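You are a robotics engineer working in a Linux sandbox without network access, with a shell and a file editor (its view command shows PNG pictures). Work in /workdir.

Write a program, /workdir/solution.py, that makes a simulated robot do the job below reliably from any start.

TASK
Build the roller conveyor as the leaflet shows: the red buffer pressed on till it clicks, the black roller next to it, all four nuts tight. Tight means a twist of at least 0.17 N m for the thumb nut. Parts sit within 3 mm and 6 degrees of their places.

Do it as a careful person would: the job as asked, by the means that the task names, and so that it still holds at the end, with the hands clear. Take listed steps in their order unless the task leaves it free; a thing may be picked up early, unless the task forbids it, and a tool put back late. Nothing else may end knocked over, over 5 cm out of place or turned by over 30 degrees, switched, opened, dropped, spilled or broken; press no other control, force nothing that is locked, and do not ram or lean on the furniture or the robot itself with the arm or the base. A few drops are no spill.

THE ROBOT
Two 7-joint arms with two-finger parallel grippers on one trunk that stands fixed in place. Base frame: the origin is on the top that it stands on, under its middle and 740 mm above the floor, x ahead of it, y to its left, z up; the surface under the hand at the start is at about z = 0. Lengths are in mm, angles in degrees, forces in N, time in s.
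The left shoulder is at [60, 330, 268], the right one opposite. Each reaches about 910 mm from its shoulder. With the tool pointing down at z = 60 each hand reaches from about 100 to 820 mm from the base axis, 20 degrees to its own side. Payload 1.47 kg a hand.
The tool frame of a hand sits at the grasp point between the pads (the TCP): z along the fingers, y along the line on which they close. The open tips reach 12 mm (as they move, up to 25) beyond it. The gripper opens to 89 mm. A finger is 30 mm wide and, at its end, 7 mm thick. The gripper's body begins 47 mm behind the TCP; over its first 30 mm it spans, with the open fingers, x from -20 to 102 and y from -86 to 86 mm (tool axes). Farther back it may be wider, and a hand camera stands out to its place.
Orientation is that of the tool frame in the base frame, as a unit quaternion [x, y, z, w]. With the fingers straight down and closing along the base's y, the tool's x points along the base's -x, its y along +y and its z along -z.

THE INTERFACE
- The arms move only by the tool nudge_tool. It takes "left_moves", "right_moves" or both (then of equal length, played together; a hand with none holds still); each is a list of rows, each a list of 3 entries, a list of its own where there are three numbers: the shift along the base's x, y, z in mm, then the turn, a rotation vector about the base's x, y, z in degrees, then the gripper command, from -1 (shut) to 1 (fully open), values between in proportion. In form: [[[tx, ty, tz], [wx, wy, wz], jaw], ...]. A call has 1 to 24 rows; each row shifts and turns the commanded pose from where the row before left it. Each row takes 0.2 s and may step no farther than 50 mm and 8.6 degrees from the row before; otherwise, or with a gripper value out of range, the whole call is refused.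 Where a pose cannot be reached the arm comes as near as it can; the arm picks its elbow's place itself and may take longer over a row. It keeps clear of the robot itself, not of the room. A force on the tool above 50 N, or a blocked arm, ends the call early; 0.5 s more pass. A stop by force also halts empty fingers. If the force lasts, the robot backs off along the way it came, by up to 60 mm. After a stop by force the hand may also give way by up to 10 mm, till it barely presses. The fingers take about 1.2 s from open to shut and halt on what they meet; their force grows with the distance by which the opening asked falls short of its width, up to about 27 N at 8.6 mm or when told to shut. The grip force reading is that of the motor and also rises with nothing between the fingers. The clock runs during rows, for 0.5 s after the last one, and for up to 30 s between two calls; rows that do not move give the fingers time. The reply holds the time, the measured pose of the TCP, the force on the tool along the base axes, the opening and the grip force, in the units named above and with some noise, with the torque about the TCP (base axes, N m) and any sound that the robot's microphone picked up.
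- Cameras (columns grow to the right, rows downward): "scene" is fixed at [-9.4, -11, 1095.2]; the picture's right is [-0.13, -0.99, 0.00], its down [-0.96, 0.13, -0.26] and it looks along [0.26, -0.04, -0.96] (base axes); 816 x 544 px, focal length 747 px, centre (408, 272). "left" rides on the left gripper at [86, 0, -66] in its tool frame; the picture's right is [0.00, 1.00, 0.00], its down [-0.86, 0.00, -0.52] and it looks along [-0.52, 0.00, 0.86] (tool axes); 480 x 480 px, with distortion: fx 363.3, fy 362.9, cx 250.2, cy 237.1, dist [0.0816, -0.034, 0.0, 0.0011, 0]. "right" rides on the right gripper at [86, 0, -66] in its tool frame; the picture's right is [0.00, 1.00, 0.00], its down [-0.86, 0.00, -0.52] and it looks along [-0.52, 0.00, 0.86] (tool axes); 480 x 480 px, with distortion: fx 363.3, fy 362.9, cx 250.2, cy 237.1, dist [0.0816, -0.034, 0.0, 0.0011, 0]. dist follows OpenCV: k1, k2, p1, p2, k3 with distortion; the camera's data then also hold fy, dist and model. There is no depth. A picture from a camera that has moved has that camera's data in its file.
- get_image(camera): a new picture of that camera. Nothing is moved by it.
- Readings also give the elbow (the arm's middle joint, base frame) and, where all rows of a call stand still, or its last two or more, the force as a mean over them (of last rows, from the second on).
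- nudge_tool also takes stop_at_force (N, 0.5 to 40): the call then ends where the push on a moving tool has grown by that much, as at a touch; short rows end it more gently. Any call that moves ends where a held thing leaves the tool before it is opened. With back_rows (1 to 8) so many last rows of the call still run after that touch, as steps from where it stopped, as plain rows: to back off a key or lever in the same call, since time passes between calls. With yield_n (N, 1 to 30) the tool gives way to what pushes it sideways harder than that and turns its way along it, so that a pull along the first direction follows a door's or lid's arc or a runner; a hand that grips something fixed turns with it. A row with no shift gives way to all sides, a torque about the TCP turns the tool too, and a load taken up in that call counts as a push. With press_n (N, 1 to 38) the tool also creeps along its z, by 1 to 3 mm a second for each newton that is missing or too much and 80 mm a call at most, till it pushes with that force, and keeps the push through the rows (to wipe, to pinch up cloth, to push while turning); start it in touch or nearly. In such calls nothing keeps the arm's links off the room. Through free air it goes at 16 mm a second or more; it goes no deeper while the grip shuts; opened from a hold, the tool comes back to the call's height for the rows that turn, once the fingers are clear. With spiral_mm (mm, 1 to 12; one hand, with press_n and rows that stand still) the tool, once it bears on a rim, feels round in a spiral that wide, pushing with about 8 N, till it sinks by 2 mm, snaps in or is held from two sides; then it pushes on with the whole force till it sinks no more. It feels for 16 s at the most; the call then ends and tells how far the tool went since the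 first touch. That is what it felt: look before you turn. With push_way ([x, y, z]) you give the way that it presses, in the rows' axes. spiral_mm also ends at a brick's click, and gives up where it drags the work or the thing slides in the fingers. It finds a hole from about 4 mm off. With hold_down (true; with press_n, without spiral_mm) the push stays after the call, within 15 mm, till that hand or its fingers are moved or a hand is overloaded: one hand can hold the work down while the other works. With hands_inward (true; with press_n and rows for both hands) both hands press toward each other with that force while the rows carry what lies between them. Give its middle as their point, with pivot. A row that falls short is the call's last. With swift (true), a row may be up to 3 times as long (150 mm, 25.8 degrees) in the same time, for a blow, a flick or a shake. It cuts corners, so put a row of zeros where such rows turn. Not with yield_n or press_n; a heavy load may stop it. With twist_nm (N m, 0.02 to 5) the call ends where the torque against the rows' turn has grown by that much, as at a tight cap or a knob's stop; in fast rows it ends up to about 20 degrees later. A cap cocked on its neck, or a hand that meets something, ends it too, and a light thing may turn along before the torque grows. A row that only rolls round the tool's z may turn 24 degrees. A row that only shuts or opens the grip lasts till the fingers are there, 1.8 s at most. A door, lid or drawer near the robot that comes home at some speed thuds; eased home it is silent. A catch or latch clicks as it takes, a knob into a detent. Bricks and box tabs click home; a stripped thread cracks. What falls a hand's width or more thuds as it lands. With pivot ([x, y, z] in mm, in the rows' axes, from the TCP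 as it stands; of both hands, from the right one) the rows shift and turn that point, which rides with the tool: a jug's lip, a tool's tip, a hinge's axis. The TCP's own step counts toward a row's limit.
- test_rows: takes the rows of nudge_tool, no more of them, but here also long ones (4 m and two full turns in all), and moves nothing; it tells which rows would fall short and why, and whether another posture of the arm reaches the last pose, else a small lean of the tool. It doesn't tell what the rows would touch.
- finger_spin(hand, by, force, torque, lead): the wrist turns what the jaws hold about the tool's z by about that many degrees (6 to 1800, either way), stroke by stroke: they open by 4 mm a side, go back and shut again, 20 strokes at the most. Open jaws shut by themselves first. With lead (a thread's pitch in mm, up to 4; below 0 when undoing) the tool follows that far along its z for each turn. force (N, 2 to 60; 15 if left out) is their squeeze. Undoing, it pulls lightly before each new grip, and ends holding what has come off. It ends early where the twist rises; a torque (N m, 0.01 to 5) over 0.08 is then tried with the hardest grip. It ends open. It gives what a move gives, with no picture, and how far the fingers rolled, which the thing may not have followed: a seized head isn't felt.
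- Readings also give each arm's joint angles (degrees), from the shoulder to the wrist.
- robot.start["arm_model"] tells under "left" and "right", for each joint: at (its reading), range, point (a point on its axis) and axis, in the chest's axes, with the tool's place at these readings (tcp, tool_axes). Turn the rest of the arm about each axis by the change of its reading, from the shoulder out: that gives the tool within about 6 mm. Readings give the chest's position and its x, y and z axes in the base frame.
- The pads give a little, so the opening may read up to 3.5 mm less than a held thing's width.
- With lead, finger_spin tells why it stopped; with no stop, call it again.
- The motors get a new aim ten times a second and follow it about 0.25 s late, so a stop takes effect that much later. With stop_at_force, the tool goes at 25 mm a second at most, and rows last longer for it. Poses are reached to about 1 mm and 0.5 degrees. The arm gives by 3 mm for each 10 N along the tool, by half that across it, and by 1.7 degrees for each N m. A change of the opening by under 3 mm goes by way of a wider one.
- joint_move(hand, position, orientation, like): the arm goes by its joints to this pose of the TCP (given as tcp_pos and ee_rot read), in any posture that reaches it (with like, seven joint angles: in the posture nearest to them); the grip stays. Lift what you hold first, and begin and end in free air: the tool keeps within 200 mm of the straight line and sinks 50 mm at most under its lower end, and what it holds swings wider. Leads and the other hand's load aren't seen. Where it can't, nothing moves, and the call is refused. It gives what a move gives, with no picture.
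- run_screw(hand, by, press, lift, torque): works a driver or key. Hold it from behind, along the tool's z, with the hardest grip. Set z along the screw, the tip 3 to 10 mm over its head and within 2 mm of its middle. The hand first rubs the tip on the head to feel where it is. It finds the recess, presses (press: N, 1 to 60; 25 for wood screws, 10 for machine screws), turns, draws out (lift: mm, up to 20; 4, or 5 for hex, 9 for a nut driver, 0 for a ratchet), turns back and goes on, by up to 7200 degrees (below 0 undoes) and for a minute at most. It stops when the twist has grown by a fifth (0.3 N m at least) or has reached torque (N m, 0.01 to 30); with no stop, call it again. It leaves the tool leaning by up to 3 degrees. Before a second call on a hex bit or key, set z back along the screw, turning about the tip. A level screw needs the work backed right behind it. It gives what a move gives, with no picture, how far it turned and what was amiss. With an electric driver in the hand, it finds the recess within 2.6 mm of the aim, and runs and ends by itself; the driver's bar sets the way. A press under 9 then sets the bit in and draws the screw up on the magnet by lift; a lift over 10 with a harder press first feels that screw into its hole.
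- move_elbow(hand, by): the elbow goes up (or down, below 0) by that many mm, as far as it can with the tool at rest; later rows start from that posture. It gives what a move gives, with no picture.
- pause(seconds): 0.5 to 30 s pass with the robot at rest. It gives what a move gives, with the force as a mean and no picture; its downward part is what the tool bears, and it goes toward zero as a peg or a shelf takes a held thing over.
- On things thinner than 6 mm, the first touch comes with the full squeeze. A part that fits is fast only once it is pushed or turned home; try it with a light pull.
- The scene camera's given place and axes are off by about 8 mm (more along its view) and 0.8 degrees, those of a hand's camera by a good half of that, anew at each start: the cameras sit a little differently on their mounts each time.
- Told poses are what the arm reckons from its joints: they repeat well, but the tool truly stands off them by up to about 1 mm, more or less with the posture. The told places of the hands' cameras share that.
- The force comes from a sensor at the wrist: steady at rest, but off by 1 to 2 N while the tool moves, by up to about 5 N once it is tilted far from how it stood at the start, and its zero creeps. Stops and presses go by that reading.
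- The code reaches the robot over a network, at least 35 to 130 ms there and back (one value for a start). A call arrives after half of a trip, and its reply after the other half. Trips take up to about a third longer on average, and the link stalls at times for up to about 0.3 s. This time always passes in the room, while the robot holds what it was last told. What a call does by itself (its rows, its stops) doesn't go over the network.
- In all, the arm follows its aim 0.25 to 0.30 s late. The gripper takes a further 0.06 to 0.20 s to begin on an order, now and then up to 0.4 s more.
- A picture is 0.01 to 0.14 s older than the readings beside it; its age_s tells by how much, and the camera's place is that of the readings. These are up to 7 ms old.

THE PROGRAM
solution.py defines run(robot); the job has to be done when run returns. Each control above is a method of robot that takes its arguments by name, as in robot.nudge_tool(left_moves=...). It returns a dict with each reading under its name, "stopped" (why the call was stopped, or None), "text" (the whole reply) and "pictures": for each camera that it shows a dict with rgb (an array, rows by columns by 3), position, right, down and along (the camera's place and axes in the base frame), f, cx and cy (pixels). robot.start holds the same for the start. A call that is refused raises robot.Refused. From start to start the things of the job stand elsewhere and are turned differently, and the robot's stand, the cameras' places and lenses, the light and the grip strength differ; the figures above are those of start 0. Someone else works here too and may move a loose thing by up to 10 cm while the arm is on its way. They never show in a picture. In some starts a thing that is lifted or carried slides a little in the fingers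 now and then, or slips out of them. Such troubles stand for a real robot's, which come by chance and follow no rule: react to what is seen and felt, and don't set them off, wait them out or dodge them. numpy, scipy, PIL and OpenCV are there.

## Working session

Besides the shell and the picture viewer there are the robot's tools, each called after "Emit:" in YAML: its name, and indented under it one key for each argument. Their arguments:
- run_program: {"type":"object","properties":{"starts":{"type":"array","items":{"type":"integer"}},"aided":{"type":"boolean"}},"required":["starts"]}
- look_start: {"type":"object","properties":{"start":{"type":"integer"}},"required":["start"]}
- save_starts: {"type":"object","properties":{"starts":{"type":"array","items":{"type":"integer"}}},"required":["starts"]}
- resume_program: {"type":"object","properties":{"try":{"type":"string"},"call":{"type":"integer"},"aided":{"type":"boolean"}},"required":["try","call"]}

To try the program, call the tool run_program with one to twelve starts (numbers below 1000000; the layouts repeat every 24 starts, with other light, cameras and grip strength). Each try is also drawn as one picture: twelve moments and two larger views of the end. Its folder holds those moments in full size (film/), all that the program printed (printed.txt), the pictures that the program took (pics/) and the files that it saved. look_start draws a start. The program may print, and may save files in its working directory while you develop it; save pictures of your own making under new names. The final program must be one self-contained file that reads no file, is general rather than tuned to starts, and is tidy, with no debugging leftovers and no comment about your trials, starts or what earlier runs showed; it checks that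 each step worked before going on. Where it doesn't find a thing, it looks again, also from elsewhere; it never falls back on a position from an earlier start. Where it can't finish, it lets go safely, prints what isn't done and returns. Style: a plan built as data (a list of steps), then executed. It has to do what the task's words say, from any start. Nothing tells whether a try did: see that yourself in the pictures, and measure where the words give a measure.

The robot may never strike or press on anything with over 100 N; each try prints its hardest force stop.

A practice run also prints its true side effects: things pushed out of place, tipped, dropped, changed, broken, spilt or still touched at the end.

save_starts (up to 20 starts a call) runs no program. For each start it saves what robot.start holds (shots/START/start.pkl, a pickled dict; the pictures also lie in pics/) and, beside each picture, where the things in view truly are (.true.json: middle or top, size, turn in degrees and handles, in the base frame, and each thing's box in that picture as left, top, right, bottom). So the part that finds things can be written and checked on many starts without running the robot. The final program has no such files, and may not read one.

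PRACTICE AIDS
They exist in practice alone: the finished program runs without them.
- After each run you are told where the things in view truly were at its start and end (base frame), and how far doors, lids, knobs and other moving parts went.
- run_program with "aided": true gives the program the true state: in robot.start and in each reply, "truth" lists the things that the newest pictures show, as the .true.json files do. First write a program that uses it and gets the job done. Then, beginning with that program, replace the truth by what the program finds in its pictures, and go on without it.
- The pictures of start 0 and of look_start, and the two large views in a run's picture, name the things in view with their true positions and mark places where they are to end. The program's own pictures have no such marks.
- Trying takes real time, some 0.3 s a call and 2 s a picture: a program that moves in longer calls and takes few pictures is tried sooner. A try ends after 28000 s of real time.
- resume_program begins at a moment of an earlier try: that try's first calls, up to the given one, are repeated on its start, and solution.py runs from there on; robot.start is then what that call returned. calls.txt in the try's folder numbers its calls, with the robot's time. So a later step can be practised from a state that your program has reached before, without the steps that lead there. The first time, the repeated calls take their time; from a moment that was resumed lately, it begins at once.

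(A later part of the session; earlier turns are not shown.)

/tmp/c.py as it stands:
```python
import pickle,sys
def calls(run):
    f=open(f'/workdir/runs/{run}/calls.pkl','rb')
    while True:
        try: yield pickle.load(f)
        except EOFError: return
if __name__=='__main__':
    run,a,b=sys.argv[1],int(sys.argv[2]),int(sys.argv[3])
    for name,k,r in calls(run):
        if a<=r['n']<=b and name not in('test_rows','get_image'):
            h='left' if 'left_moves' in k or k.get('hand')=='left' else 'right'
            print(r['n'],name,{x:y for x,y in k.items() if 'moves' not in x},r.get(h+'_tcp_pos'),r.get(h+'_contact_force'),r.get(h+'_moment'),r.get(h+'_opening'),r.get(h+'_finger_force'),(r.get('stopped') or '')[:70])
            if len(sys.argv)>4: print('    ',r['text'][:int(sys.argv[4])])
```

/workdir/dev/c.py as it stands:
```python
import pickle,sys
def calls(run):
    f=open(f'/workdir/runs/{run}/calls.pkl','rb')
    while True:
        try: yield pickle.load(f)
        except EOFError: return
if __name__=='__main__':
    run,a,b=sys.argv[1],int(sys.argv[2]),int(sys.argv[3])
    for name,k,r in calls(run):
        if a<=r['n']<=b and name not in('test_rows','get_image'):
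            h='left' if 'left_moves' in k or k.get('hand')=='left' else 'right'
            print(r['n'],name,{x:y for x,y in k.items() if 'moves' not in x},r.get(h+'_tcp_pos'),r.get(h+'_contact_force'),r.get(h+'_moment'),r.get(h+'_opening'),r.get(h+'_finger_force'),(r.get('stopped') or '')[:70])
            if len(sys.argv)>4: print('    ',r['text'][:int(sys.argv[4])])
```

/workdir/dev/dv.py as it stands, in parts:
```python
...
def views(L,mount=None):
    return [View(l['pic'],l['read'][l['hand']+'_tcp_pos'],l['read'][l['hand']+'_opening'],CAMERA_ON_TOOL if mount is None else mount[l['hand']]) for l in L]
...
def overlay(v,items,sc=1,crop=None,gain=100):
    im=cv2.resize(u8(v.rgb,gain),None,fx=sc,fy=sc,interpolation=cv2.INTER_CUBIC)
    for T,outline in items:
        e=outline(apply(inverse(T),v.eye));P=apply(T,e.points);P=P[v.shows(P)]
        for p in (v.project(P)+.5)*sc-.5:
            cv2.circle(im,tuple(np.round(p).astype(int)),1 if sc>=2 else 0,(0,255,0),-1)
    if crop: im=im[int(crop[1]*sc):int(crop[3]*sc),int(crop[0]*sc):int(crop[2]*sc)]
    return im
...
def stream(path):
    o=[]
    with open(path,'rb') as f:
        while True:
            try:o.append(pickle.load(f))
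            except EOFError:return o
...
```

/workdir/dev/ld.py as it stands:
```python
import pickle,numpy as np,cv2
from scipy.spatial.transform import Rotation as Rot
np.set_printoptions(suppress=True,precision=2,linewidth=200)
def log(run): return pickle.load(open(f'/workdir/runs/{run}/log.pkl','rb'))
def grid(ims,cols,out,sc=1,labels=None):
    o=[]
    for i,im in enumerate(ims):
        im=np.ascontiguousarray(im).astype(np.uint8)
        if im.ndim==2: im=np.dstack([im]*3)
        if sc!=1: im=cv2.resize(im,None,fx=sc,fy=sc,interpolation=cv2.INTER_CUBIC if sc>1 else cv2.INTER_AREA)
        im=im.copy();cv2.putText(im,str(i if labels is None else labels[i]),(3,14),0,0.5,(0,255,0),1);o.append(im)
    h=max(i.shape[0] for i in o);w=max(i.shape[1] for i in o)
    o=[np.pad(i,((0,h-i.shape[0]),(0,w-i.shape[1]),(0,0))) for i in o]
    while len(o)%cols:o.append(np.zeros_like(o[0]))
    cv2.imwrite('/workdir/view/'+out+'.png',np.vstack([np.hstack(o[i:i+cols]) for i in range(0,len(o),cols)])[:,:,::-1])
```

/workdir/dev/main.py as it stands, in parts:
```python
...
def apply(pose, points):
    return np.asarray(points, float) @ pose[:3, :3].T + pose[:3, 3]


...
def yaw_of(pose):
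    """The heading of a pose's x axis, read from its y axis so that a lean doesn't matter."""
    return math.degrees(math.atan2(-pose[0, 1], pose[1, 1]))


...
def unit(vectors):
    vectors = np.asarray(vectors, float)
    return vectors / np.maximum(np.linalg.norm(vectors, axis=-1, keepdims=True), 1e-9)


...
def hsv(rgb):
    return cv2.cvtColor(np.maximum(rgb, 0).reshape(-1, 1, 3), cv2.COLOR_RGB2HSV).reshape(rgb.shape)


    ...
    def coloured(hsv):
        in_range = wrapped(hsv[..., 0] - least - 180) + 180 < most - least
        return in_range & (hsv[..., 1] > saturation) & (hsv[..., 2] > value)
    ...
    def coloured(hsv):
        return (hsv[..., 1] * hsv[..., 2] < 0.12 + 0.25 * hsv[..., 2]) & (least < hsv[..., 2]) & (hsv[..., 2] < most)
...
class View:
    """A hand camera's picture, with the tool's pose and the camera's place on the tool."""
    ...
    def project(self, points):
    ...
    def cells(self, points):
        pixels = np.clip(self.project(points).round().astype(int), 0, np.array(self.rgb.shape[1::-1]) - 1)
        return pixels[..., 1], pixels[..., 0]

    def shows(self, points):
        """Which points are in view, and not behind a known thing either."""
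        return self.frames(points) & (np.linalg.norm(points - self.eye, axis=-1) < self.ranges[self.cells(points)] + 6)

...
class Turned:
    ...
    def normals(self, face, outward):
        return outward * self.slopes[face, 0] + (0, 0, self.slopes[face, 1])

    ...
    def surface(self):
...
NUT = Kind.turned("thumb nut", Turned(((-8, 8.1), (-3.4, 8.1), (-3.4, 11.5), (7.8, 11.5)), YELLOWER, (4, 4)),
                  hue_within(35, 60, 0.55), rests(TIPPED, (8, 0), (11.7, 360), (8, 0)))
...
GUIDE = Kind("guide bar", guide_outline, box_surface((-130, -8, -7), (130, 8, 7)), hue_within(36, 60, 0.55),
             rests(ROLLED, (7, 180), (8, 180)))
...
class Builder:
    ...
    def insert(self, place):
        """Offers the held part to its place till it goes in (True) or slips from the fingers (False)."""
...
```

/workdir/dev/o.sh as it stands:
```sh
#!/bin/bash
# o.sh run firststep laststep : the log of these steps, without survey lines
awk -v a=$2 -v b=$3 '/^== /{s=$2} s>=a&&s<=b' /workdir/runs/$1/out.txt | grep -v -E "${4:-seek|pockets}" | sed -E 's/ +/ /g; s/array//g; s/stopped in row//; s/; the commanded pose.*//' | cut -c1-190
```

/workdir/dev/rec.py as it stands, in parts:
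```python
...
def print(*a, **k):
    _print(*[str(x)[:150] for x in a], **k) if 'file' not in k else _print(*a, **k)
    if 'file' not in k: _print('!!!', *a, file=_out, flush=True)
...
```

```bash
cd /workdir; for s in 16; do echo "=== $s"; grep -E "INJECT|IDENT|SET DOWN|HINDR|!!!|PASSED|test_rows|JOINT|grasp [0-9]+ None|STOP|HEARD|recover" runs/024_start$s/out.txt | sed -E 's/ +/ /g; s/tool \[.*//' | cut -c1-130 | head -110; done
```

```text
=== 16
 HEARD thud
 INJECT leg sleeve 5 10 [255.5 162.1 149.3 104.95]
!!! leg sleeve 3 of 4 in its place: the leg sleeve has fallen
 recover1 call 85
 IDENT leg sleeve [27, 28, 29] [308. 259. 35. 0.] -> 0.68 [307, 266, 24, 0] q 0 tilt 0.0 6
 STOP 166 stopped in row 8 (right hand): the held thing left the tool; the commanded pose is now the measured [374.0, -54.1, 149.5
 INJECT side rail 9 14 [374. -54.1 149.5 -90.32]
!!! side rail 2 of 2 in its place: the side rail has fallen
 recover2 call 169
 IDENT side rail [44, 45, 46] [ 423. -138. 11. 87.] -> 0.64 [423, -138, 11, 87] q 0 tilt 0.0 48
 STOP 196 stopped in row 13 (right hand): the held thing left the tool; the commanded pose is now the measured [425.4, -97.0, 82.4
!!! side rail 2 of 2 in its place: the side rail has slipped from the fingers
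 recover3 call 196
 IDENT side rail [51, 52, 53] [ 423. -138. 11. 87.] -> 0.69 [423, -138, 11, 87] q 0 tilt 0.0 42
 STOP 315 stopped in row 9 (right hand): the held thing left the tool; the commanded pose is now the measured [261.8, -156.7, 150.
!!! steel roller 4 of 5 in its place: the steel roller has fallen
 recover4 call 317
 IDENT steel roller [73, 74, 75] [ 241. -237. 15. 17.] -> 0.46 [242, -242, 17, 17] q 0 tilt 1.3 10
 STOP 346 stopped in row 8 (right hand): the held thing left the tool; the commanded pose is now the measured [241.3, -242.8, 65.4
!!! steel roller 4 of 5 in its place: the steel roller has slipped from the fingers
 recover5 call 346
 IDENT steel roller [80, 81, 82] [ 238. -238. 15. 17.] -> 0.46 [241, -243, 17, 17] q 0 tilt 6.9 14
 HEARD thud
 INJECT red buffer 6 11 [297.5 98.8 150.2 106.01]
!!! red buffer 1 of 1 in its place: the red buffer has fallen
 recover6 call 438
 IDENT red buffer [97, 98, 99] [296. 176. 24. -0.] -> 0.83 [295, 176, 24, 1] q 0 tilt 0.0 20
 grasp 1 None 0.7
 SET DOWN 0 [170. 120. 16. -60.] 
 HEARD snap
 INJECT guide bar 10 12 [347. 5.4 130.9 90. ]
!!! guide bar 1 of 2 in its place: the guide bar has fallen
 recover7 call 501
 IDENT guide bar [110, 111, 112] [471. 195. 7. 88.] -> 0.74 [470, 194, 7, 88] q 0 tilt 0.0 14
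 IDENT guide bar [110, 111, 112] [471. 195. 7. 88.] -> 0.05 [426, 171, 7, -94] q 1 tilt 3.0 11
 IDENT guide bar [113, 114, 115] [418. 52. 8. 86.] -> 0.58 [417, 53, 8, 86] q 1 tilt 0.0 11
 JOINT_MOVE left [38.8, -78.4, -46.6, 134.2, -49.3, 110.0, -24.8]
 PASSED right 16.0
 SET DOWN 0 [410. -80. 7. 90.] 
 HEARD thud
 INJECT thumb nut 6 11 [347.7 163.2 127.5 104.95]
!!! thumb nut 1 of 4 in its place: the thumb nut has fallen
 recover8 call 598
 IDENT thumb nut [128, 129, 130] [337. 220. 8. -0.] -> 0.48 [337, 220, 8, 1] q 2 tilt 0.0 9
 SET DOWN 1 [430. 240. 11.7 -90. ] 
 SET DOWN 0 [450. 240. 8. -90.] 
 STOP 648 stopped in row 10 (left hand): the held thing left the tool; the commanded pose is now the measured [449.6, 240.2, 65.1]
!!! thumb nut 1 of 4 in its place: the thumb nut has slipped from the fingers
 recover9 call 648
 IDENT thumb nut [137, 138, 139] [447. 240. 8. -0.] -> 0.61 [447, 240, 8, 3] q 0 tilt 0.0 8
 STOP 678 stopped in row 23 (left hand): the held thing left the tool; the commanded pose is now the measured [448.0, 240.0, 138.9
!!! thumb nut 1 of 4 in its place: the thumb nut has slipped from the fingers
 recover10 call 678
 IDENT thumb nut [144, 145, 146] [449. 239. 12. -74.] -> 0.55 [449, 239, 12, -69] q 1 tilt 0.0 8
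 SET DOWN 0 [450. 240. 8. -90.] 
 INJECT thumb nut 2 7 [262.4 244.6 149.7 110.78]
!!! thumb nut 2 of 4 in its place: the thumb nut has fallen
 recover11 call 735
 IDENT thumb nut [156, 157, 158] [239. 332. 17. -0.] -> 0.53 [239, 332, 17, -1] q 0 tilt 0.0 7
 INJECT thumb nut 16 21 [255.4 -72.4 127.7 104.95]
!!! thumb nut 4 of 4 in its place: the thumb nut has fallen
 recover12 call 796
 test_rows right hand would fall short: row 1, 2 (row 1: joint 2, 4 at its end (1 is at the shoulder); short by 117.0 mm 
 test_rows left hand would fall short: row 1, 2 (row 1: joint 2, 4 at its end (1 is at the shoulder); short by 157.0 mm a
 test_rows left hand would fall short: row 1 (row 1: joint 2, 4 at its end (1 is at the shoulder); short by 98.0 mm and 4
 test_rows left hand would fall short: row 1, 2 (row 1: the arm would meet the robot's body; short by 310.0 mm and 0.0 de
 test_rows left hand would fall short: row 1, 2, 3 (row 1: the arm would meet the robot's body; short by 63.0 mm and 14.0
 test_rows left hand would fall short: row 1, 2, 3 (row 1: the arm would meet the robot's body; short by 131.0 mm and 26.
 test_rows left hand would fall short: row 1, 2 (row 1: the arm would meet the robot's body; short by 528.0 mm and 0.0 de
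 test_rows left hand would fall short: row 1, 2, 3 (row 1: the arm would meet the robot's body; short by 164.0 mm and 24.
 test_rows left hand would fall short: row 1, 2, 3 (row 1: joint 2, 4 at its end (1 is at the shoulder); short by 230.0 m
!!! thumb nut 4 of 4 in its place: no thumb nut is to be seen
 recover13 call 848
 IDENT thumb nut [183, 184, 185] [504. 27. 28. 0.] -> 0.07 [520, 20, 24, 14] q 1 tilt 7.4 10
 test_rows left hand would fall short: row 1, 2 (row 1: joint 2, 4 at its end (1 is at the shoulder); short by 115.0 mm a
 test_rows right hand would fall short: row 1, 2 (row 1: joint 2, 4 at its end (1 is at the shoulder); short by 157.0 mm 
 test_rows right hand would fall short: row 1 (row 1: joint 2, 4 at its end (1 is at the shoulder); short by 98.0 mm and 
 test_rows right hand would fall short: row 1, 2 (row 1: the arm would meet the robot's body; short by 310.0 mm and 0.0 d
 test_rows right hand would fall short: row 1, 2, 3 (row 1: the arm would meet the robot's body; short by 61.0 mm and 14.
 test_rows right hand would fall short: row 1, 2, 3 (row 1: the arm would meet the robot's body; short by 131.0 mm and 26
 test_rows right hand would fall short: row 1, 2 (row 1: the arm would meet the robot's body; short by 528.0 mm and 0.0 d
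 test_rows right hand would fall short: row 1, 2, 3 (row 1: the arm would meet the robot's body; short by 162.0 mm and 24
 test_rows right hand would fall short: row 1, 2, 3 (row 1: joint 2, 4 at its end (1 is at the shoulder); short by 231.0 
!!! thumb nut 4 of 4 in its place: no thumb nut is to be seen
 recover14 call 909
 test_rows right hand would fall short: row 1, 2 (row 1: joint 2, 4 at its end (1 is at the shoulder); short by 117.0 mm 
 test_rows left hand would fall short: row 1, 2 (row 1: joint 2, 4 at its end (1 is at the shoulder); short by 157.0 mm a
 test_rows left hand would fall short: row 1 (row 1: joint 2, 4 at its end (1 is at the shoulder); short by 98.0 mm and 4
 test_rows left hand would fall short: row 1, 2 (row 1: the arm would meet the robot's body; short by 310.0 mm and 0.0 de
 test_rows left hand would fall short: row 1, 2, 3 (row 1: the arm would meet the robot's body; short by 63.0 mm and 14.0
 test_rows left hand would fall short: row 1, 2, 3 (row 1: the arm would meet the robot's body; short by 131.0 mm and 26.
 test_rows left hand would fall short: row 1, 2 (row 1: the arm would meet the robot's body; short by 528.0 mm and 0.0 de
 test_rows left hand would fall short: row 1, 2, 3 (row 1: the arm would meet the robot's body; short by 162.0 mm and 24.
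 test_rows left hand would fall short: row 1, 2, 3 (row 1: joint 2, 4 at its end (1 is at the shoulder); short by 230.0 m
!!! thumb nut 4 of 4 in its place: no thumb nut is to be seen
 recover15 call 961
 test_rows left hand would fall short: row 1, 2 (row 1: joint 2, 4 at its end (1 is at the shoulder); short by 117.0 mm a
 test_rows right hand would fall short: row 1, 2 (row 1: joint 2, 4 at its end (1 is at the shoulder); short by 159.0 mm 
 test_rows right hand would fall short: row 1 (row 1: joint 2, 4 at its end (1 is at the shoulder); short by 99.0 mm and 
 test_rows right hand would fall short: row 1, 2 (row 1: the arm would meet the robot's body; short by 312.0 mm and 0.0 d
 test_rows right hand would fall short: row 1, 2, 3 (row 1: the arm would meet the robot's body; short by 64.0 mm and 14.
 test_rows right hand would fall short: row 1, 2, 3 (row 1: the arm would meet the robot's body; short by 133.0 mm and 26
 test_rows right hand would fall short: row 1, 2 (row 1: the arm would meet the robot's body; short by 529.0 mm and 0.0 d
 test_rows right hand would fall short: row 1, 2, 3 (row 1: the arm would meet the robot's body; short by 164.0 mm and 24
 test_rows right hand would fall short: row 1, 2, 3 (row 1: joint 2, 4 at its end (1 is at the shoulder); short by 231.0 
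!!! thumb nut 4 of 4 in its place: no thumb nut is to be seen
 recover16 call 1013
 IDENT thumb nut [225, 226, 227] [509. 15. 28. -0.] -> 0.12 [520, -9, 14, 0] q 1 tilt 2.5 11
 test_rows right hand would fall short: row 1, 2 (row 1: joint 2, 4 at its end (1 is at the shoulder); short by 118.0 mm 
 test_rows left hand would fall short: row 1 (row 1: joint 2, 4 at its end (1 is at the shoulder); short by 157.0 mm and 
```

```bash
cd /workdir; ls runs/024_start16 runs/024_start16/film | head -70 | tr '\n' ' '; python3 - <<'EOF'
import sys; sys.path.insert(0,'dev')
from dv import *
D=stream('/workdir/runs/024_start16/views.pkl')
for i,d in enumerate(D):
    if 790<d['call']<=848:
        v=View(d['pic'],d['tcp'],d['opening'],d['mount']); print(i,d['call'],v.eye.round(),round(yaw_of(v.tool)))
EOF
```

```text
runs/024_start16: calls.pkl calls.txt film film.png looks.pkl out.txt pics printed.txt recover1.pkl recover10.pkl recover11.pkl recover12.pkl recover13.pkl recover14.pkl recover15.pkl recover16.pkl recover17.pkl recover18.pkl recover19.pkl recover2.pkl recover3.pkl recover4.pkl recover5.pkl recover6.pkl recover7.pkl recover8.pkl recover9.pkl solution.py state0.pkl state1.pkl state10.pkl state11.pkl state12.pkl state13.pkl state14.pkl state15.pkl state16.pkl state17.pkl state18.pkl state19.pkl state2.pkl state20.pkl state21.pkl state22.pkl state23.pkl state28.pkl state29.pkl state3.pkl state30.pkl state31.pkl state4.pkl state5.pkl state6.pkl state7.pkl state8.pkl state9.pkl surveyed1.pkl surveyed10.pkl surveyed11.pkl surveyed12.pkl surveyed13.pkl surveyed14.pkl surveyed15.pkl surveyed16.pkl surveyed17.pkl surveyed18.pkl surveyed19.pkl surveyed2.pkl surveyed3.pkl 166 796 [ 274. -158.  230.] 105
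167 800 [276. 234. 420.] 180
168 803 [331.  24. 420.] 180
169 807 [ 279. -234.  417.] -180
170 810 [ 315. -445.  297.] -180
171 814 [ 305. -276.  297.] -90
172 817 [314. -95. 298.] 180
173 820 [314. 105. 298.] 180
174 824 [310. 275. 301.] -180
175 829 [315. 451. 301.] -90
176 832 [440. 495. 330.] 180
177 835 [230. 535. 331.] 180
178 845 [ 235. -535.  328.] -180
179 848 [ 445. -495.  327.] -180
```

View /workdir/runs/024_start16/film.png

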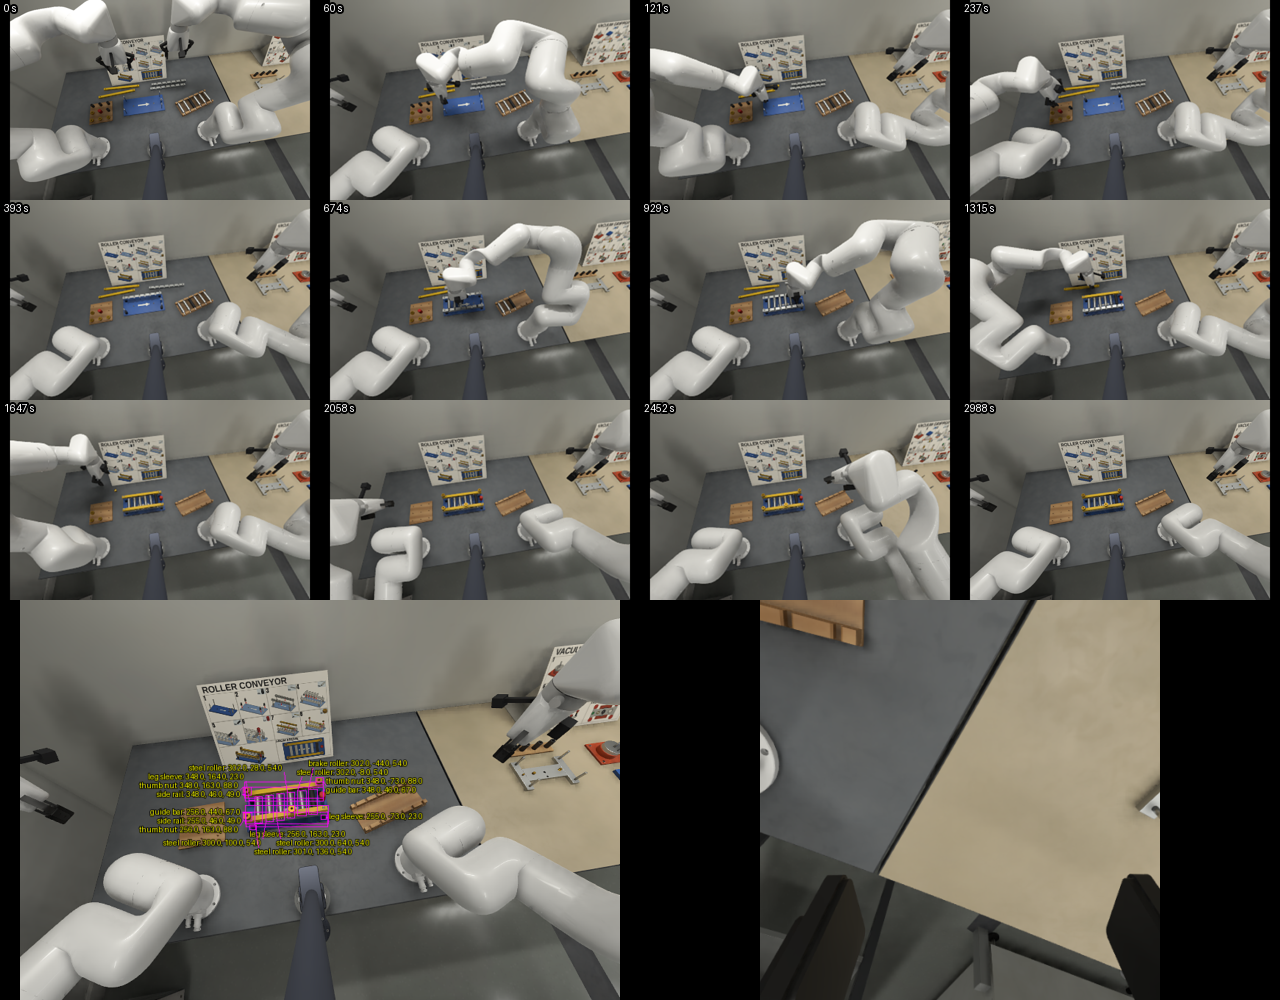

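```bash
cd /workdir/dev; python3 - <<'EOF'
from dv import *
D=stream('/workdir/runs/024_start16/views.pkl')
ims=[]
for i in (166,168,172,173):
    d=D[i];v=View(d['pic'],d['tcp'],d['opening'],d['mount']);c=v.project(np.array([285,20,65.])).round().astype(int)
    x0,y0=np.clip(c-90,0,300); ims.append(overlay(v,[],2.2,(x0,y0,x0+180,y0+180)))
grid(ims,4,'a')
EOF
```

```text
(no output)
```

View /workdir/view/a.png

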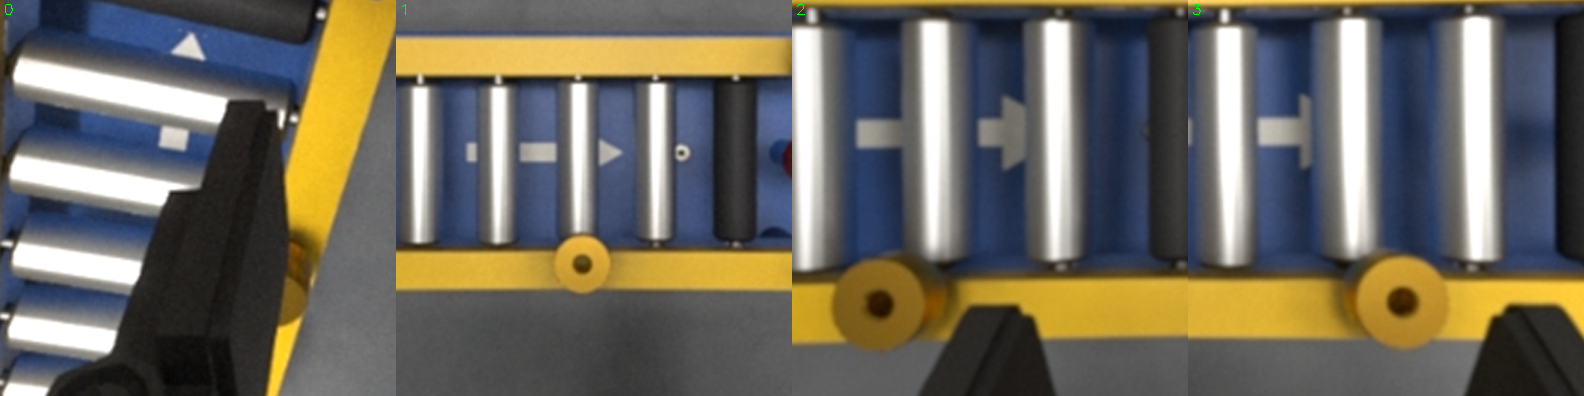

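```bash
cd /workdir/dev; python3 - <<'EOF'
from dv import *
import glob
for run in sorted(glob.glob('/workdir/runs/02[034]_start*')):
    D=stream(run+'/views.pkl');L=stream(run+'/looks.pkl');out={}
    for l in L:
        k={'thumb nut':NUT,'guide bar':GUIDE}.get(l['kind'])
        if k and l['what']=='refit' and l['s'][0]>0.4:
            d=D[l['view']];v=View(d['pic'],d['tcp'],d['opening'],d['mount'])
            P=apply(l['pose'],k.surface.points);N=k.surface.normals@l['pose'][:3,:3].T
            ok=v.shows(P)&((N*unit(v.eye-P)).sum(1)>.3)&(N[:,2]>.9)
            h=v.hsv[v.cells(P[ok])];h=h[k.coloured(h)]
            if len(h)>5: out.setdefault(k.name,[]).append(np.median(h,0))
    print(run[-11:],{k:(np.array(a)[:,0].min().round(1).item(),np.array(a)[:,0].max().round(1).item(),np.median(np.array(a)[:,1]).round(2).item(),np.median(np.array(a)[:,2]).round(2).item()) for k,a in out.items()})
EOF
```

```text
020_start12 {'guide bar': (43.29999923706055, 43.900001525878906, 0.8299999833106995, 1.4500000476837158), 'thumb nut': (38.400001525878906, 40.099998474121094, 0.800000011920929, 1.0499999523162842)}
020_start14 {'guide bar': (43.70000076293945, 44.5, 0.7799999713897705, 2.240000009536743), 'thumb nut': (37.900001525878906, 41.0, 0.8199999928474426, 1.1299999952316284)}
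020_start15 {'guide bar': (43.79999923706055, 44.79999923706055, 0.7900000214576721, 1.8300000429153442), 'thumb nut': (39.099998474121094, 40.79999923706055, 0.800000011920929, 1.059999942779541)}
020_start16 {}
020_start19 {'guide bar': (43.099998474121094, 44.099998474121094, 0.7799999713897705, 1.7599999904632568), 'thumb nut': (38.29999923706055, 40.29999923706055, 0.7900000214576721, 1.090000033378601)}
/020_start9 {'guide bar': (43.099998474121094, 43.599998474121094, 0.8199999928474426, 1.659999966621399), 'thumb nut': (38.5, 40.29999923706055, 0.800000011920929, 1.090000033378601)}
/023_start0 {}
023_start16 {}
023_start17 {'guide bar': (43.5, 44.0, 0.7799999713897705, 1.659999966621399), 'thumb nut': (38.599998474121094, 40.79999923706055, 0.8100000023841858, 0.9800000190734863)}
023_start22 {'guide bar': (43.79999923706055, 44.70000076293945, 0.8100000023841858, 1.899999976158142), 'thumb nut': (38.400001525878906, 40.79999923706055, 0.8199999928474426, 1.0399999618530273)}
/023_start3 {'guide bar': (43.20000076293945, 44.0, 0.8500000238418579, 1.6299999952316284), 'thumb nut': (38.70000076293945, 40.70000076293945, 0.8199999928474426, 1.0800000429153442)}
/023_start5 {'guide bar': (43.20000076293945, 43.900001525878906, 0.7900000214576721, 1.8600000143051147), 'thumb nut': (37.900001525878906, 40.400001525878906, 0.7900000214576721, 1.0700000524520874)}
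/024_start0 {'guide bar': (43.900001525878906, 44.5, 0.800000011920929, 1.9800000190734863), 'thumb nut': (39.29999923706055, 41.099998474121094, 0.800000011920929, 1.1100000143051147)}
024_start10 {'guide bar': (43.599998474121094, 44.29999923706055, 0.8500000238418579, 1.659999966621399), 'thumb nut': (37.900001525878906, 40.599998474121094, 0.8299999833106995, 1.0299999713897705)}
024_start16 {'guide bar': (42.29999923706055, 43.900001525878906, 0.8399999737739563, 1.5), 'thumb nut': (38.29999923706055, 40.900001525878906, 0.8100000023841858, 0.9900000095367432)}
024_start21 {'guide bar': (43.599998474121094, 44.099998474121094, 0.8399999737739563, 1.7999999523162842), 'thumb nut': (38.79999923706055, 40.29999923706055, 0.8100000023841858, 1.0)}
024_start23 {'guide bar': (43.29999923706055, 43.70000076293945, 0.7799999713897705, 1.8200000524520874), 'thumb nut': (38.400001525878906, 40.599998474121094, 0.7900000214576721, 1.0099999904632568)}
/024_start7 {'guide bar': (43.70000076293945, 44.5, 0.8199999928474426, 1.7999999523162842), 'thumb nut': (38.599998474121094, 41.5, 0.800000011920929, 1.090000033378601)}
```

```bash
cd /workdir; for s in 7 10; do echo "=== $s"; grep -E "INJECT|IDENT|SET DOWN|HINDR|!!!|PASSED|test_rows|grasp [0-9]+ None|STOP|recover" runs/024_start$s/out.txt | sed -E 's/ +/ /g; s/tool \[.*//; s/stopped in row//; s/; the commanded pose[a-z ]*//' | cut -c1-130 ; done
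```

```text
=== 7
 INJECT leg sleeve 9 14 [252.9 68.8 149.6 129.43]
!!! leg sleeve 4 of 4 in its place: the leg sleeve has fallen
 recover1 call 101
 IDENT leg sleeve [30, 31, 32] [247. 197. 15. -0.] -> 0.8 [247, 197, 15, -6] q 0 tilt 0.0 10
 INJECT side rail 7 12 [272.8 61.5 150.3 -89.59]
!!! side rail 2 of 2 in its place: the side rail has fallen
 recover2 call 174
 IDENT side rail [44, 45, 46] [331. -89. 16. -61.] -> 0.68 [331, -90, 16, -61] q 1 tilt 0.0 57
 grasp 2 None 0.0
 grasp 2112 None 0.0
 HINDRANCE of side rail ('side rail', array([349., 45., 49., -90.]), True)
 SET DOWN 0 [430. -40. 11. -90.] 
 SET DOWN 1 [ 370. -260. 8. -90.] 
 PASSED left 16.0
 SET DOWN 0 [190. 40. 11. -90.] 
 INJECT steel roller 12 17 [291. 46.8 149.2 177.71]
!!! steel roller 1 of 5 in its place: the right arm was stopped (out of reach)
 recover3 call 288
 IDENT steel roller [60, 61, 62] [ 291. -111. 10. 170.] -> 0.36 [291, -111, 10, 171] q 0 tilt 0.0 12
 grasp 1 None 0.0
 SET DOWN 0 [ 390. -160. 9.7 -30. ] 
 STOP 328  20 (right hand): the held thing left the tool[308.4, 115.4, 149.2]
!!! steel roller 1 of 5 in its place: the steel roller has fallen
 recover4 call 330
 IDENT steel roller [69, 70, 71] [473. -31. 10. 67.] -> 0.34 [473, -33, 10, 68] q 0 tilt 0.0 15
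 grasp 1 None 0.1
 SET DOWN 0 [450. -40. 9.7 90. ] 
!!! steel roller 1 of 5 in its place: the right arm was stopped (out of reach)
 recover5 call 371
 test_rows right hand would fall short: row 1, 2, 3, 4 (row 1: joint 1 at its end (1 is at the shoulder); short by 68.0 m
 test_rows right hand would fall short: row 2, 3 (row 2: joint 1 at its end (1 is at the shoulder); short by 81.0 mm and 
 SET DOWN 0 [ 170. 80. 9.7 -120. ] 
 IDENT steel roller [77, 78, 79] [172. 79. 10. 58.] -> 0.42 [170, 78, 10, 60] q 0 tilt 0.0 13
 grasp 1 None 0.0
 INJECT steel roller 9 14 [290.5 -93.6 149.7 177.25]
!!! steel roller 5 of 5 in its place: the steel roller has fallen
 recover6 call 489
!!! steel roller 5 of 5 in its place: the steel roller sits askew in the fingers
 recover7 call 535
 SET DOWN 0 [ 170. 0. 9.7 -120. ] 
 IDENT steel roller [108, 109, 110] [168. 1. 10. 60.] -> 0.37 [169, 0, 10, 60] q 0 tilt 0.0 9
 INJECT black roller 2 7 [ 288.1 -175.4 149.8 172.2]
!!! black roller 1 of 1 in its place: the black roller has fallen
 recover8 call 590
 IDENT black roller [119, 120, 121] [ 280. -252. 30. 167.] -> 0.6 [280, -253, 17, 168] q 0 tilt 3.2 8
 grasp 1 None 0.0
 INJECT red buffer 7 12 [299.7 130.2 149.5 106.92]
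!!! red buffer 1 of 1 in its place: the red buffer has fallen
 recover9 call 654
 IDENT red buffer [132, 133, 134] [299. 264. 16. 0.] -> 0.77 [299, 264, 16, 0] q 0 tilt 0.0 11
 INJECT guide bar 1 6 [397.8 159.7 150.4 80.67]
!!! guide bar 1 of 2 in its place: the guide bar has fallen
 recover10 call 704
 IDENT guide bar [144, 145, 146] [483. 200. 7. 90.] -> 0.74 [483, 200, 7, 90] q 0 tilt 0.0 13
 IDENT guide bar [144, 145, 146] [483. 200. 7. 90.] -> 0.02 [454, 196, 7, 104] q 0 tilt 0.0 12
 IDENT guide bar [147, 148, 149] [421. 245. 7. 77.] -> 0.79 [421, 245, 7, 77] q 0 tilt 0.0 14
 INJECT guide bar 8 12 [256.9 124. 130.4 -90. ]
!!! guide bar 2 of 2 in its place: the guide bar has fallen
 recover11 call 765
 IDENT guide bar [158, 159, 160] [317. 90. 59. 92.] -> 0.61 [316, 90, 70, 92] q 0 tilt 0.2 14
 INJECT thumb nut 10 15 [243.9 98.6 150.1 107.25]
!!! thumb nut 4 of 4 in its place: the thumb nut has fallen
 recover12 call 852
 IDENT thumb nut [178, 179, 180] [236. 212. 28. 0.] -> 0.61 [234, 211, 8, 0] q 0 tilt 0.0 7
!!! The conveyor is built.
=== 10
 INJECT side rail 4 9 [359.2 2.7 149.5 -94.94]
!!! side rail 1 of 2 in its place: the side rail has fallen
 recover1 call 143
 IDENT side rail [37, 38, 39] [ 365. -141. 11. 79.] -> 0.65 [365, -140, 11, 79] q 0 tilt 0.0 41
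 IDENT side rail [37, 38, 39] [ 365. -141. 11. 79.] -> 0.03 [331, -182, 11, -108] q 2 tilt 0.0 41
 IDENT side rail [40, 41, 42] [462. -94. 11. 93.] -> 0.7 [461, -94, 11, 92] q 0 tilt 0.0 49
 grasp 1 None 0.1
 INJECT red buffer 15 19 [302.4 -77. 108.6 104.7]
!!! red buffer 1 of 1 in its place: the red buffer has fallen
 recover2 call 339
 IDENT red buffer [74, 75, 76] [ 308. -130. 16. 0.] -> 0.78 [307, -130, 16, 0] q 0 tilt 0.0 14
!!! red buffer 1 of 1 in its place: the red buffer doesn't go into its place
 recover3 call 464
 SET DOWN 0 [ 370. -140. 16. -120.] 
 IDENT red buffer [95, 96, 97] [ 371. -142. 16. 0.] -> 0.78 [370, -141, 16, 1] q 0 tilt 0.0 17
 INJECT guide bar 11 15 [255.6 125.8 131.2 -89.92]
!!! guide bar 2 of 2 in its place: the guide bar has fallen
 recover4 call 552
 IDENT guide bar [111, 112, 113] [308. 84. 59. 92.] -> 0.61 [307, 85, 70, 92] q 0 tilt 0.7 18
 grasp 1 None 0.0
 INJECT thumb nut 12 17 [260. -16.8 150.3 104.29]
!!! thumb nut 4 of 4 in its place: the thumb nut has fallen
 recover5 call 658
 IDENT thumb nut [133, 134, 135] [309. 44. 60. -0.] -> 0.45 [308, 45, 63, -5] q 0 tilt 38.8 12
 grasp 1 None 0.8
 STOP 685  8 (left hand): the held thing left the tool[306.2, 46.7, 124.1]
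!!! thumb nut 4 of 4 in its place: the thumb nut has slipped from the fingers
 recover6 call 685
 IDENT thumb nut [140, 141, 142] [310. 44. 60. -0.] -> 0.51 [310, 46, 64, 0] q 0 tilt 24.0 10
 grasp 1 None 0.9
 SET DOWN 0 [170. 60. 8. 120.] 
!!! The conveyor is built.
```

```bash
cd /workdir; dev/o.sh 024_start10 16 16 'seek|surveyed|IDENT' | cut -c1-130 | sed -n 1,22p;  dev/o.sh 024_start10 16 16 'seek|surveyed|IDENT' | cut -c1-130 | tail -14; python3 dev/c.py 024_start10 366 385 | cut -c1-170
```

```text
== 16 red buffer 1 of 1 in its place call 325 clock 655.5 wall 1213
 grasp 1 ('left', 'red buffer', ([279.21, 319.26, 42. , 102.8 ]), 'tilt', 0.0, 0.0) 0.3
 v69 refit red buffer [278.87 319.78 25. 102.81] d [-0.3 0.5] [0.73 0.96 1. ]
 hold [278. 319.4 41.6 103.07] 21.3
 INJECT red buffer 15 19 [302.4 -77. 108.6 104.7]
 v70 refit red buffer [301.58 -80.09 66. 104.94] d [-0.2 -3. ] [0.05 0. 1. ]
!!! red buffer 1 of 1 in its place: the red buffer has fallen
 recover2 call 339
 grasp 1 ('right', 'red buffer', ([ 307.1 , -129.64, 33. , -89.99]), 'tilt', 0.0, 0.0) 0.3
 v77 refit red buffer [ 307.32 -130.04 16. -91.16] d [ 0.2 -0.4] [0.8 1. 1. ]
 hold [ 307. -130.5 33.8 -91.13] 21.7
 v78 held [ 0.44 0. 17.8 ] -> [ 1.75 -0.07 17.8 ] [-0. -0.26 0. ] [0.61 0.9 0.98] 21.3 
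 HEARD snap
 lower False off [0.39 1.03 2.41] 0.17 goal [301.51 -79.23 83.79 -89.84]
 HEARD pop
 v79 held [ 1.75 -0.07 17.8 ] -> [ 1.78 -0.06 17.8 ] [-0. -0.43 0. ] [0.72 0.88 0.98] 21.3 
 lower False off [ 0. 0.6 10.12] -0.08 goal [301.5 -79.4 83.78 -89.84]
 v80 held [ 1.78 -0.06 17.8 ] -> [ 1.77 -0.05 17.8 ] [-0. -0.07 0. ] [0.65 0.9 0.98] 21.3 
 lower False off [ 0.21 0.41 14.12] 0.0 goal [301.49 -80.31 83.78 -89.84]
 v81 held [ 1.77 -0.05 17.8 ] -> [ 1.77 -0.05 17.8 ] [-0. -0.03 0. ] [0.67 0.89 0.98] 21.3 
 HEARD snap
 lower False off [0.22 0.21 2.33] 0.0 goal [301.48 -78.51 83.77 -89.84]
!!! red buffer 1 of 1 in its place: the red buffer doesn't go into its place
 recover3 call 464
 SET DOWN 0 [ 370. -140. 16. -120.] tool [ 367.5 -144.1 85.7 -120. ] [108.8 -37.1 -80.8 148.6 -50.7 48.6 7.7] 0.3
 grasp 1 ('right', 'red buffer', ([ 369.69, -140.96, 33. , -104.35]), 'tilt', 0.0, 0.0) 0.4
 v98 refit red buffer [ 369.68 -141.57 16. -103.74] d [-0. -0.6] [0.91 0.99 1. ]
 hold [ 370.3 -142.5 32.9 -103.81] 22.0
 v99 held [ 0.78 0. 16.9 ] -> [ 0.89 -0.04 16.9 ] [-0. 0.48 -0. ] [0.5 0.96 1. ] 22.0 
 lower False off [-0.07 -0.17 9.99] 0.05 goal [ 301.27 -78.13 82.91 -104.84]
 v100 held [ 0.89 -0.04 16.9 ] -> [ 0.92 -0.04 16.9 ] [ 0. 0.11 -0. ] [0.56 0.95 1. ] 22.0 
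 lower False off [ 0.32 0.03 10.29] -0.11 goal [ 301.28 -78.13 82.91 -104.84]
 v101 held [ 0.92 -0.04 16.9 ] -> [ 0.92 -0.04 16.9 ] [-0. 0.04 0. ] [0.59 0.95 1. ] 22.0 
 HEARD snap
 lower True off [ 0.05 0.49 -0.01] 0.14 goal [ 301.05 -78.99 82.91 -104.84]
 v102 refit red buffer [301.36 -77.75 66. -99. ] d [-0.1 -0.4] [0.8 0.97 1. ]
366 nudge_tool {'stop_at_force': 10} [307.3, -130.3, 144.3] [-0.4, -0.6, -0.7] [0.08, -0.06, 0.0] 21.3 28.3 
367 nudge_tool {} [300.7, -77.7, 109.6] [-0.3, -0.8, -0.5] [0.1, -0.04, 0.0] 21.3 27.8 
369 nudge_tool {} [301.6, -78.9, 98.9] [-0.3, -0.8, 0.0] [0.1, -0.04, 0.01] 21.3 27.9 
370 nudge_tool {'stop_at_force': 3} [301.5, -78.7, 90.7] [-0.6, 1.8, 0.9] [0.25, -0.03, 0.0] 21.3 27.8 
371 nudge_tool {'stop_at_force': 5} [301.9, -78.2, 86.2] [0.0, 0.3, 0.4] [0.13, -0.06, 0.03] 21.3 27.2 stopped in row 5 (right hand): the force on the tool changed by as 
372 nudge_tool {'stop_at_force': 5} [301.9, -78.2, 86.2] [-0.1, 0.1, -0.2] [0.13, -0.03, 0.04] 21.3 27.8 stopped in row 3 (right hand): the force on the tool changed by a
373 nudge_tool {'stop_at_force': 5} [301.9, -78.2, 86.2] [0.0, -0.2, -0.1] [0.19, -0.04, 0.04] 21.3 28.3 stopped in row 3 (right hand): the force on the tool changed by a
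374 nudge_tool {} [301.7, -79.4, 103.9] [-0.3, -0.8, -0.3] [0.11, -0.04, 0.0] 21.3 28.3 
376 nudge_tool {} [301.9, -80.6, 98.6] [-0.3, -0.8, -0.7] [0.1, -0.04, 0.0] 21.3 27.4 
377 nudge_tool {} [301.7, -79.1, 99.4] [-0.2, -0.5, -0.4] [0.07, -0.03, 0.0] 21.3 28.4 
378 nudge_tool {} [301.8, -79.4, 98.3] [-0.2, -0.8, -0.7] [0.11, -0.02, 0.0] 21.3 28.2 
379 nudge_tool {'stop_at_force': 3} [301.5, -78.8, 93.9] [0.8, 0.8, -2.3] [0.19, -0.02, 0.0] 21.3 27.9 stopped in row 5 (right hand): the force on the tool changed by as 
380 nudge_tool {} [301.6, -79.7, 104.2] [-0.2, -0.9, -0.5] [0.13, -0.03, 0.0] 21.3 27.9 
382 nudge_tool {} [301.3, -81.0, 99.8] [-0.5, -0.3, -0.4] [0.04, -0.06, -0.01] 21.3 27.9 
383 nudge_tool {} [301.1, -81.1, 99.3] [-0.4, -0.7, -0.4] [0.1, -0.05, 0.0] 21.3 27.8 
384 nudge_tool {} [301.5, -80.4, 99.1] [-0.3, -0.8, -0.6] [0.11, -0.04, 0.0] 21.3 27.6 
385 nudge_tool {'stop_at_force': 3} [301.7, -79.9, 97.9] [-0.2, 0.0, -0.2] [0.1, -0.04, 0.0] 21.3 27.6 stopped in row 3 (right hand): the force on the tool changed by as 
```

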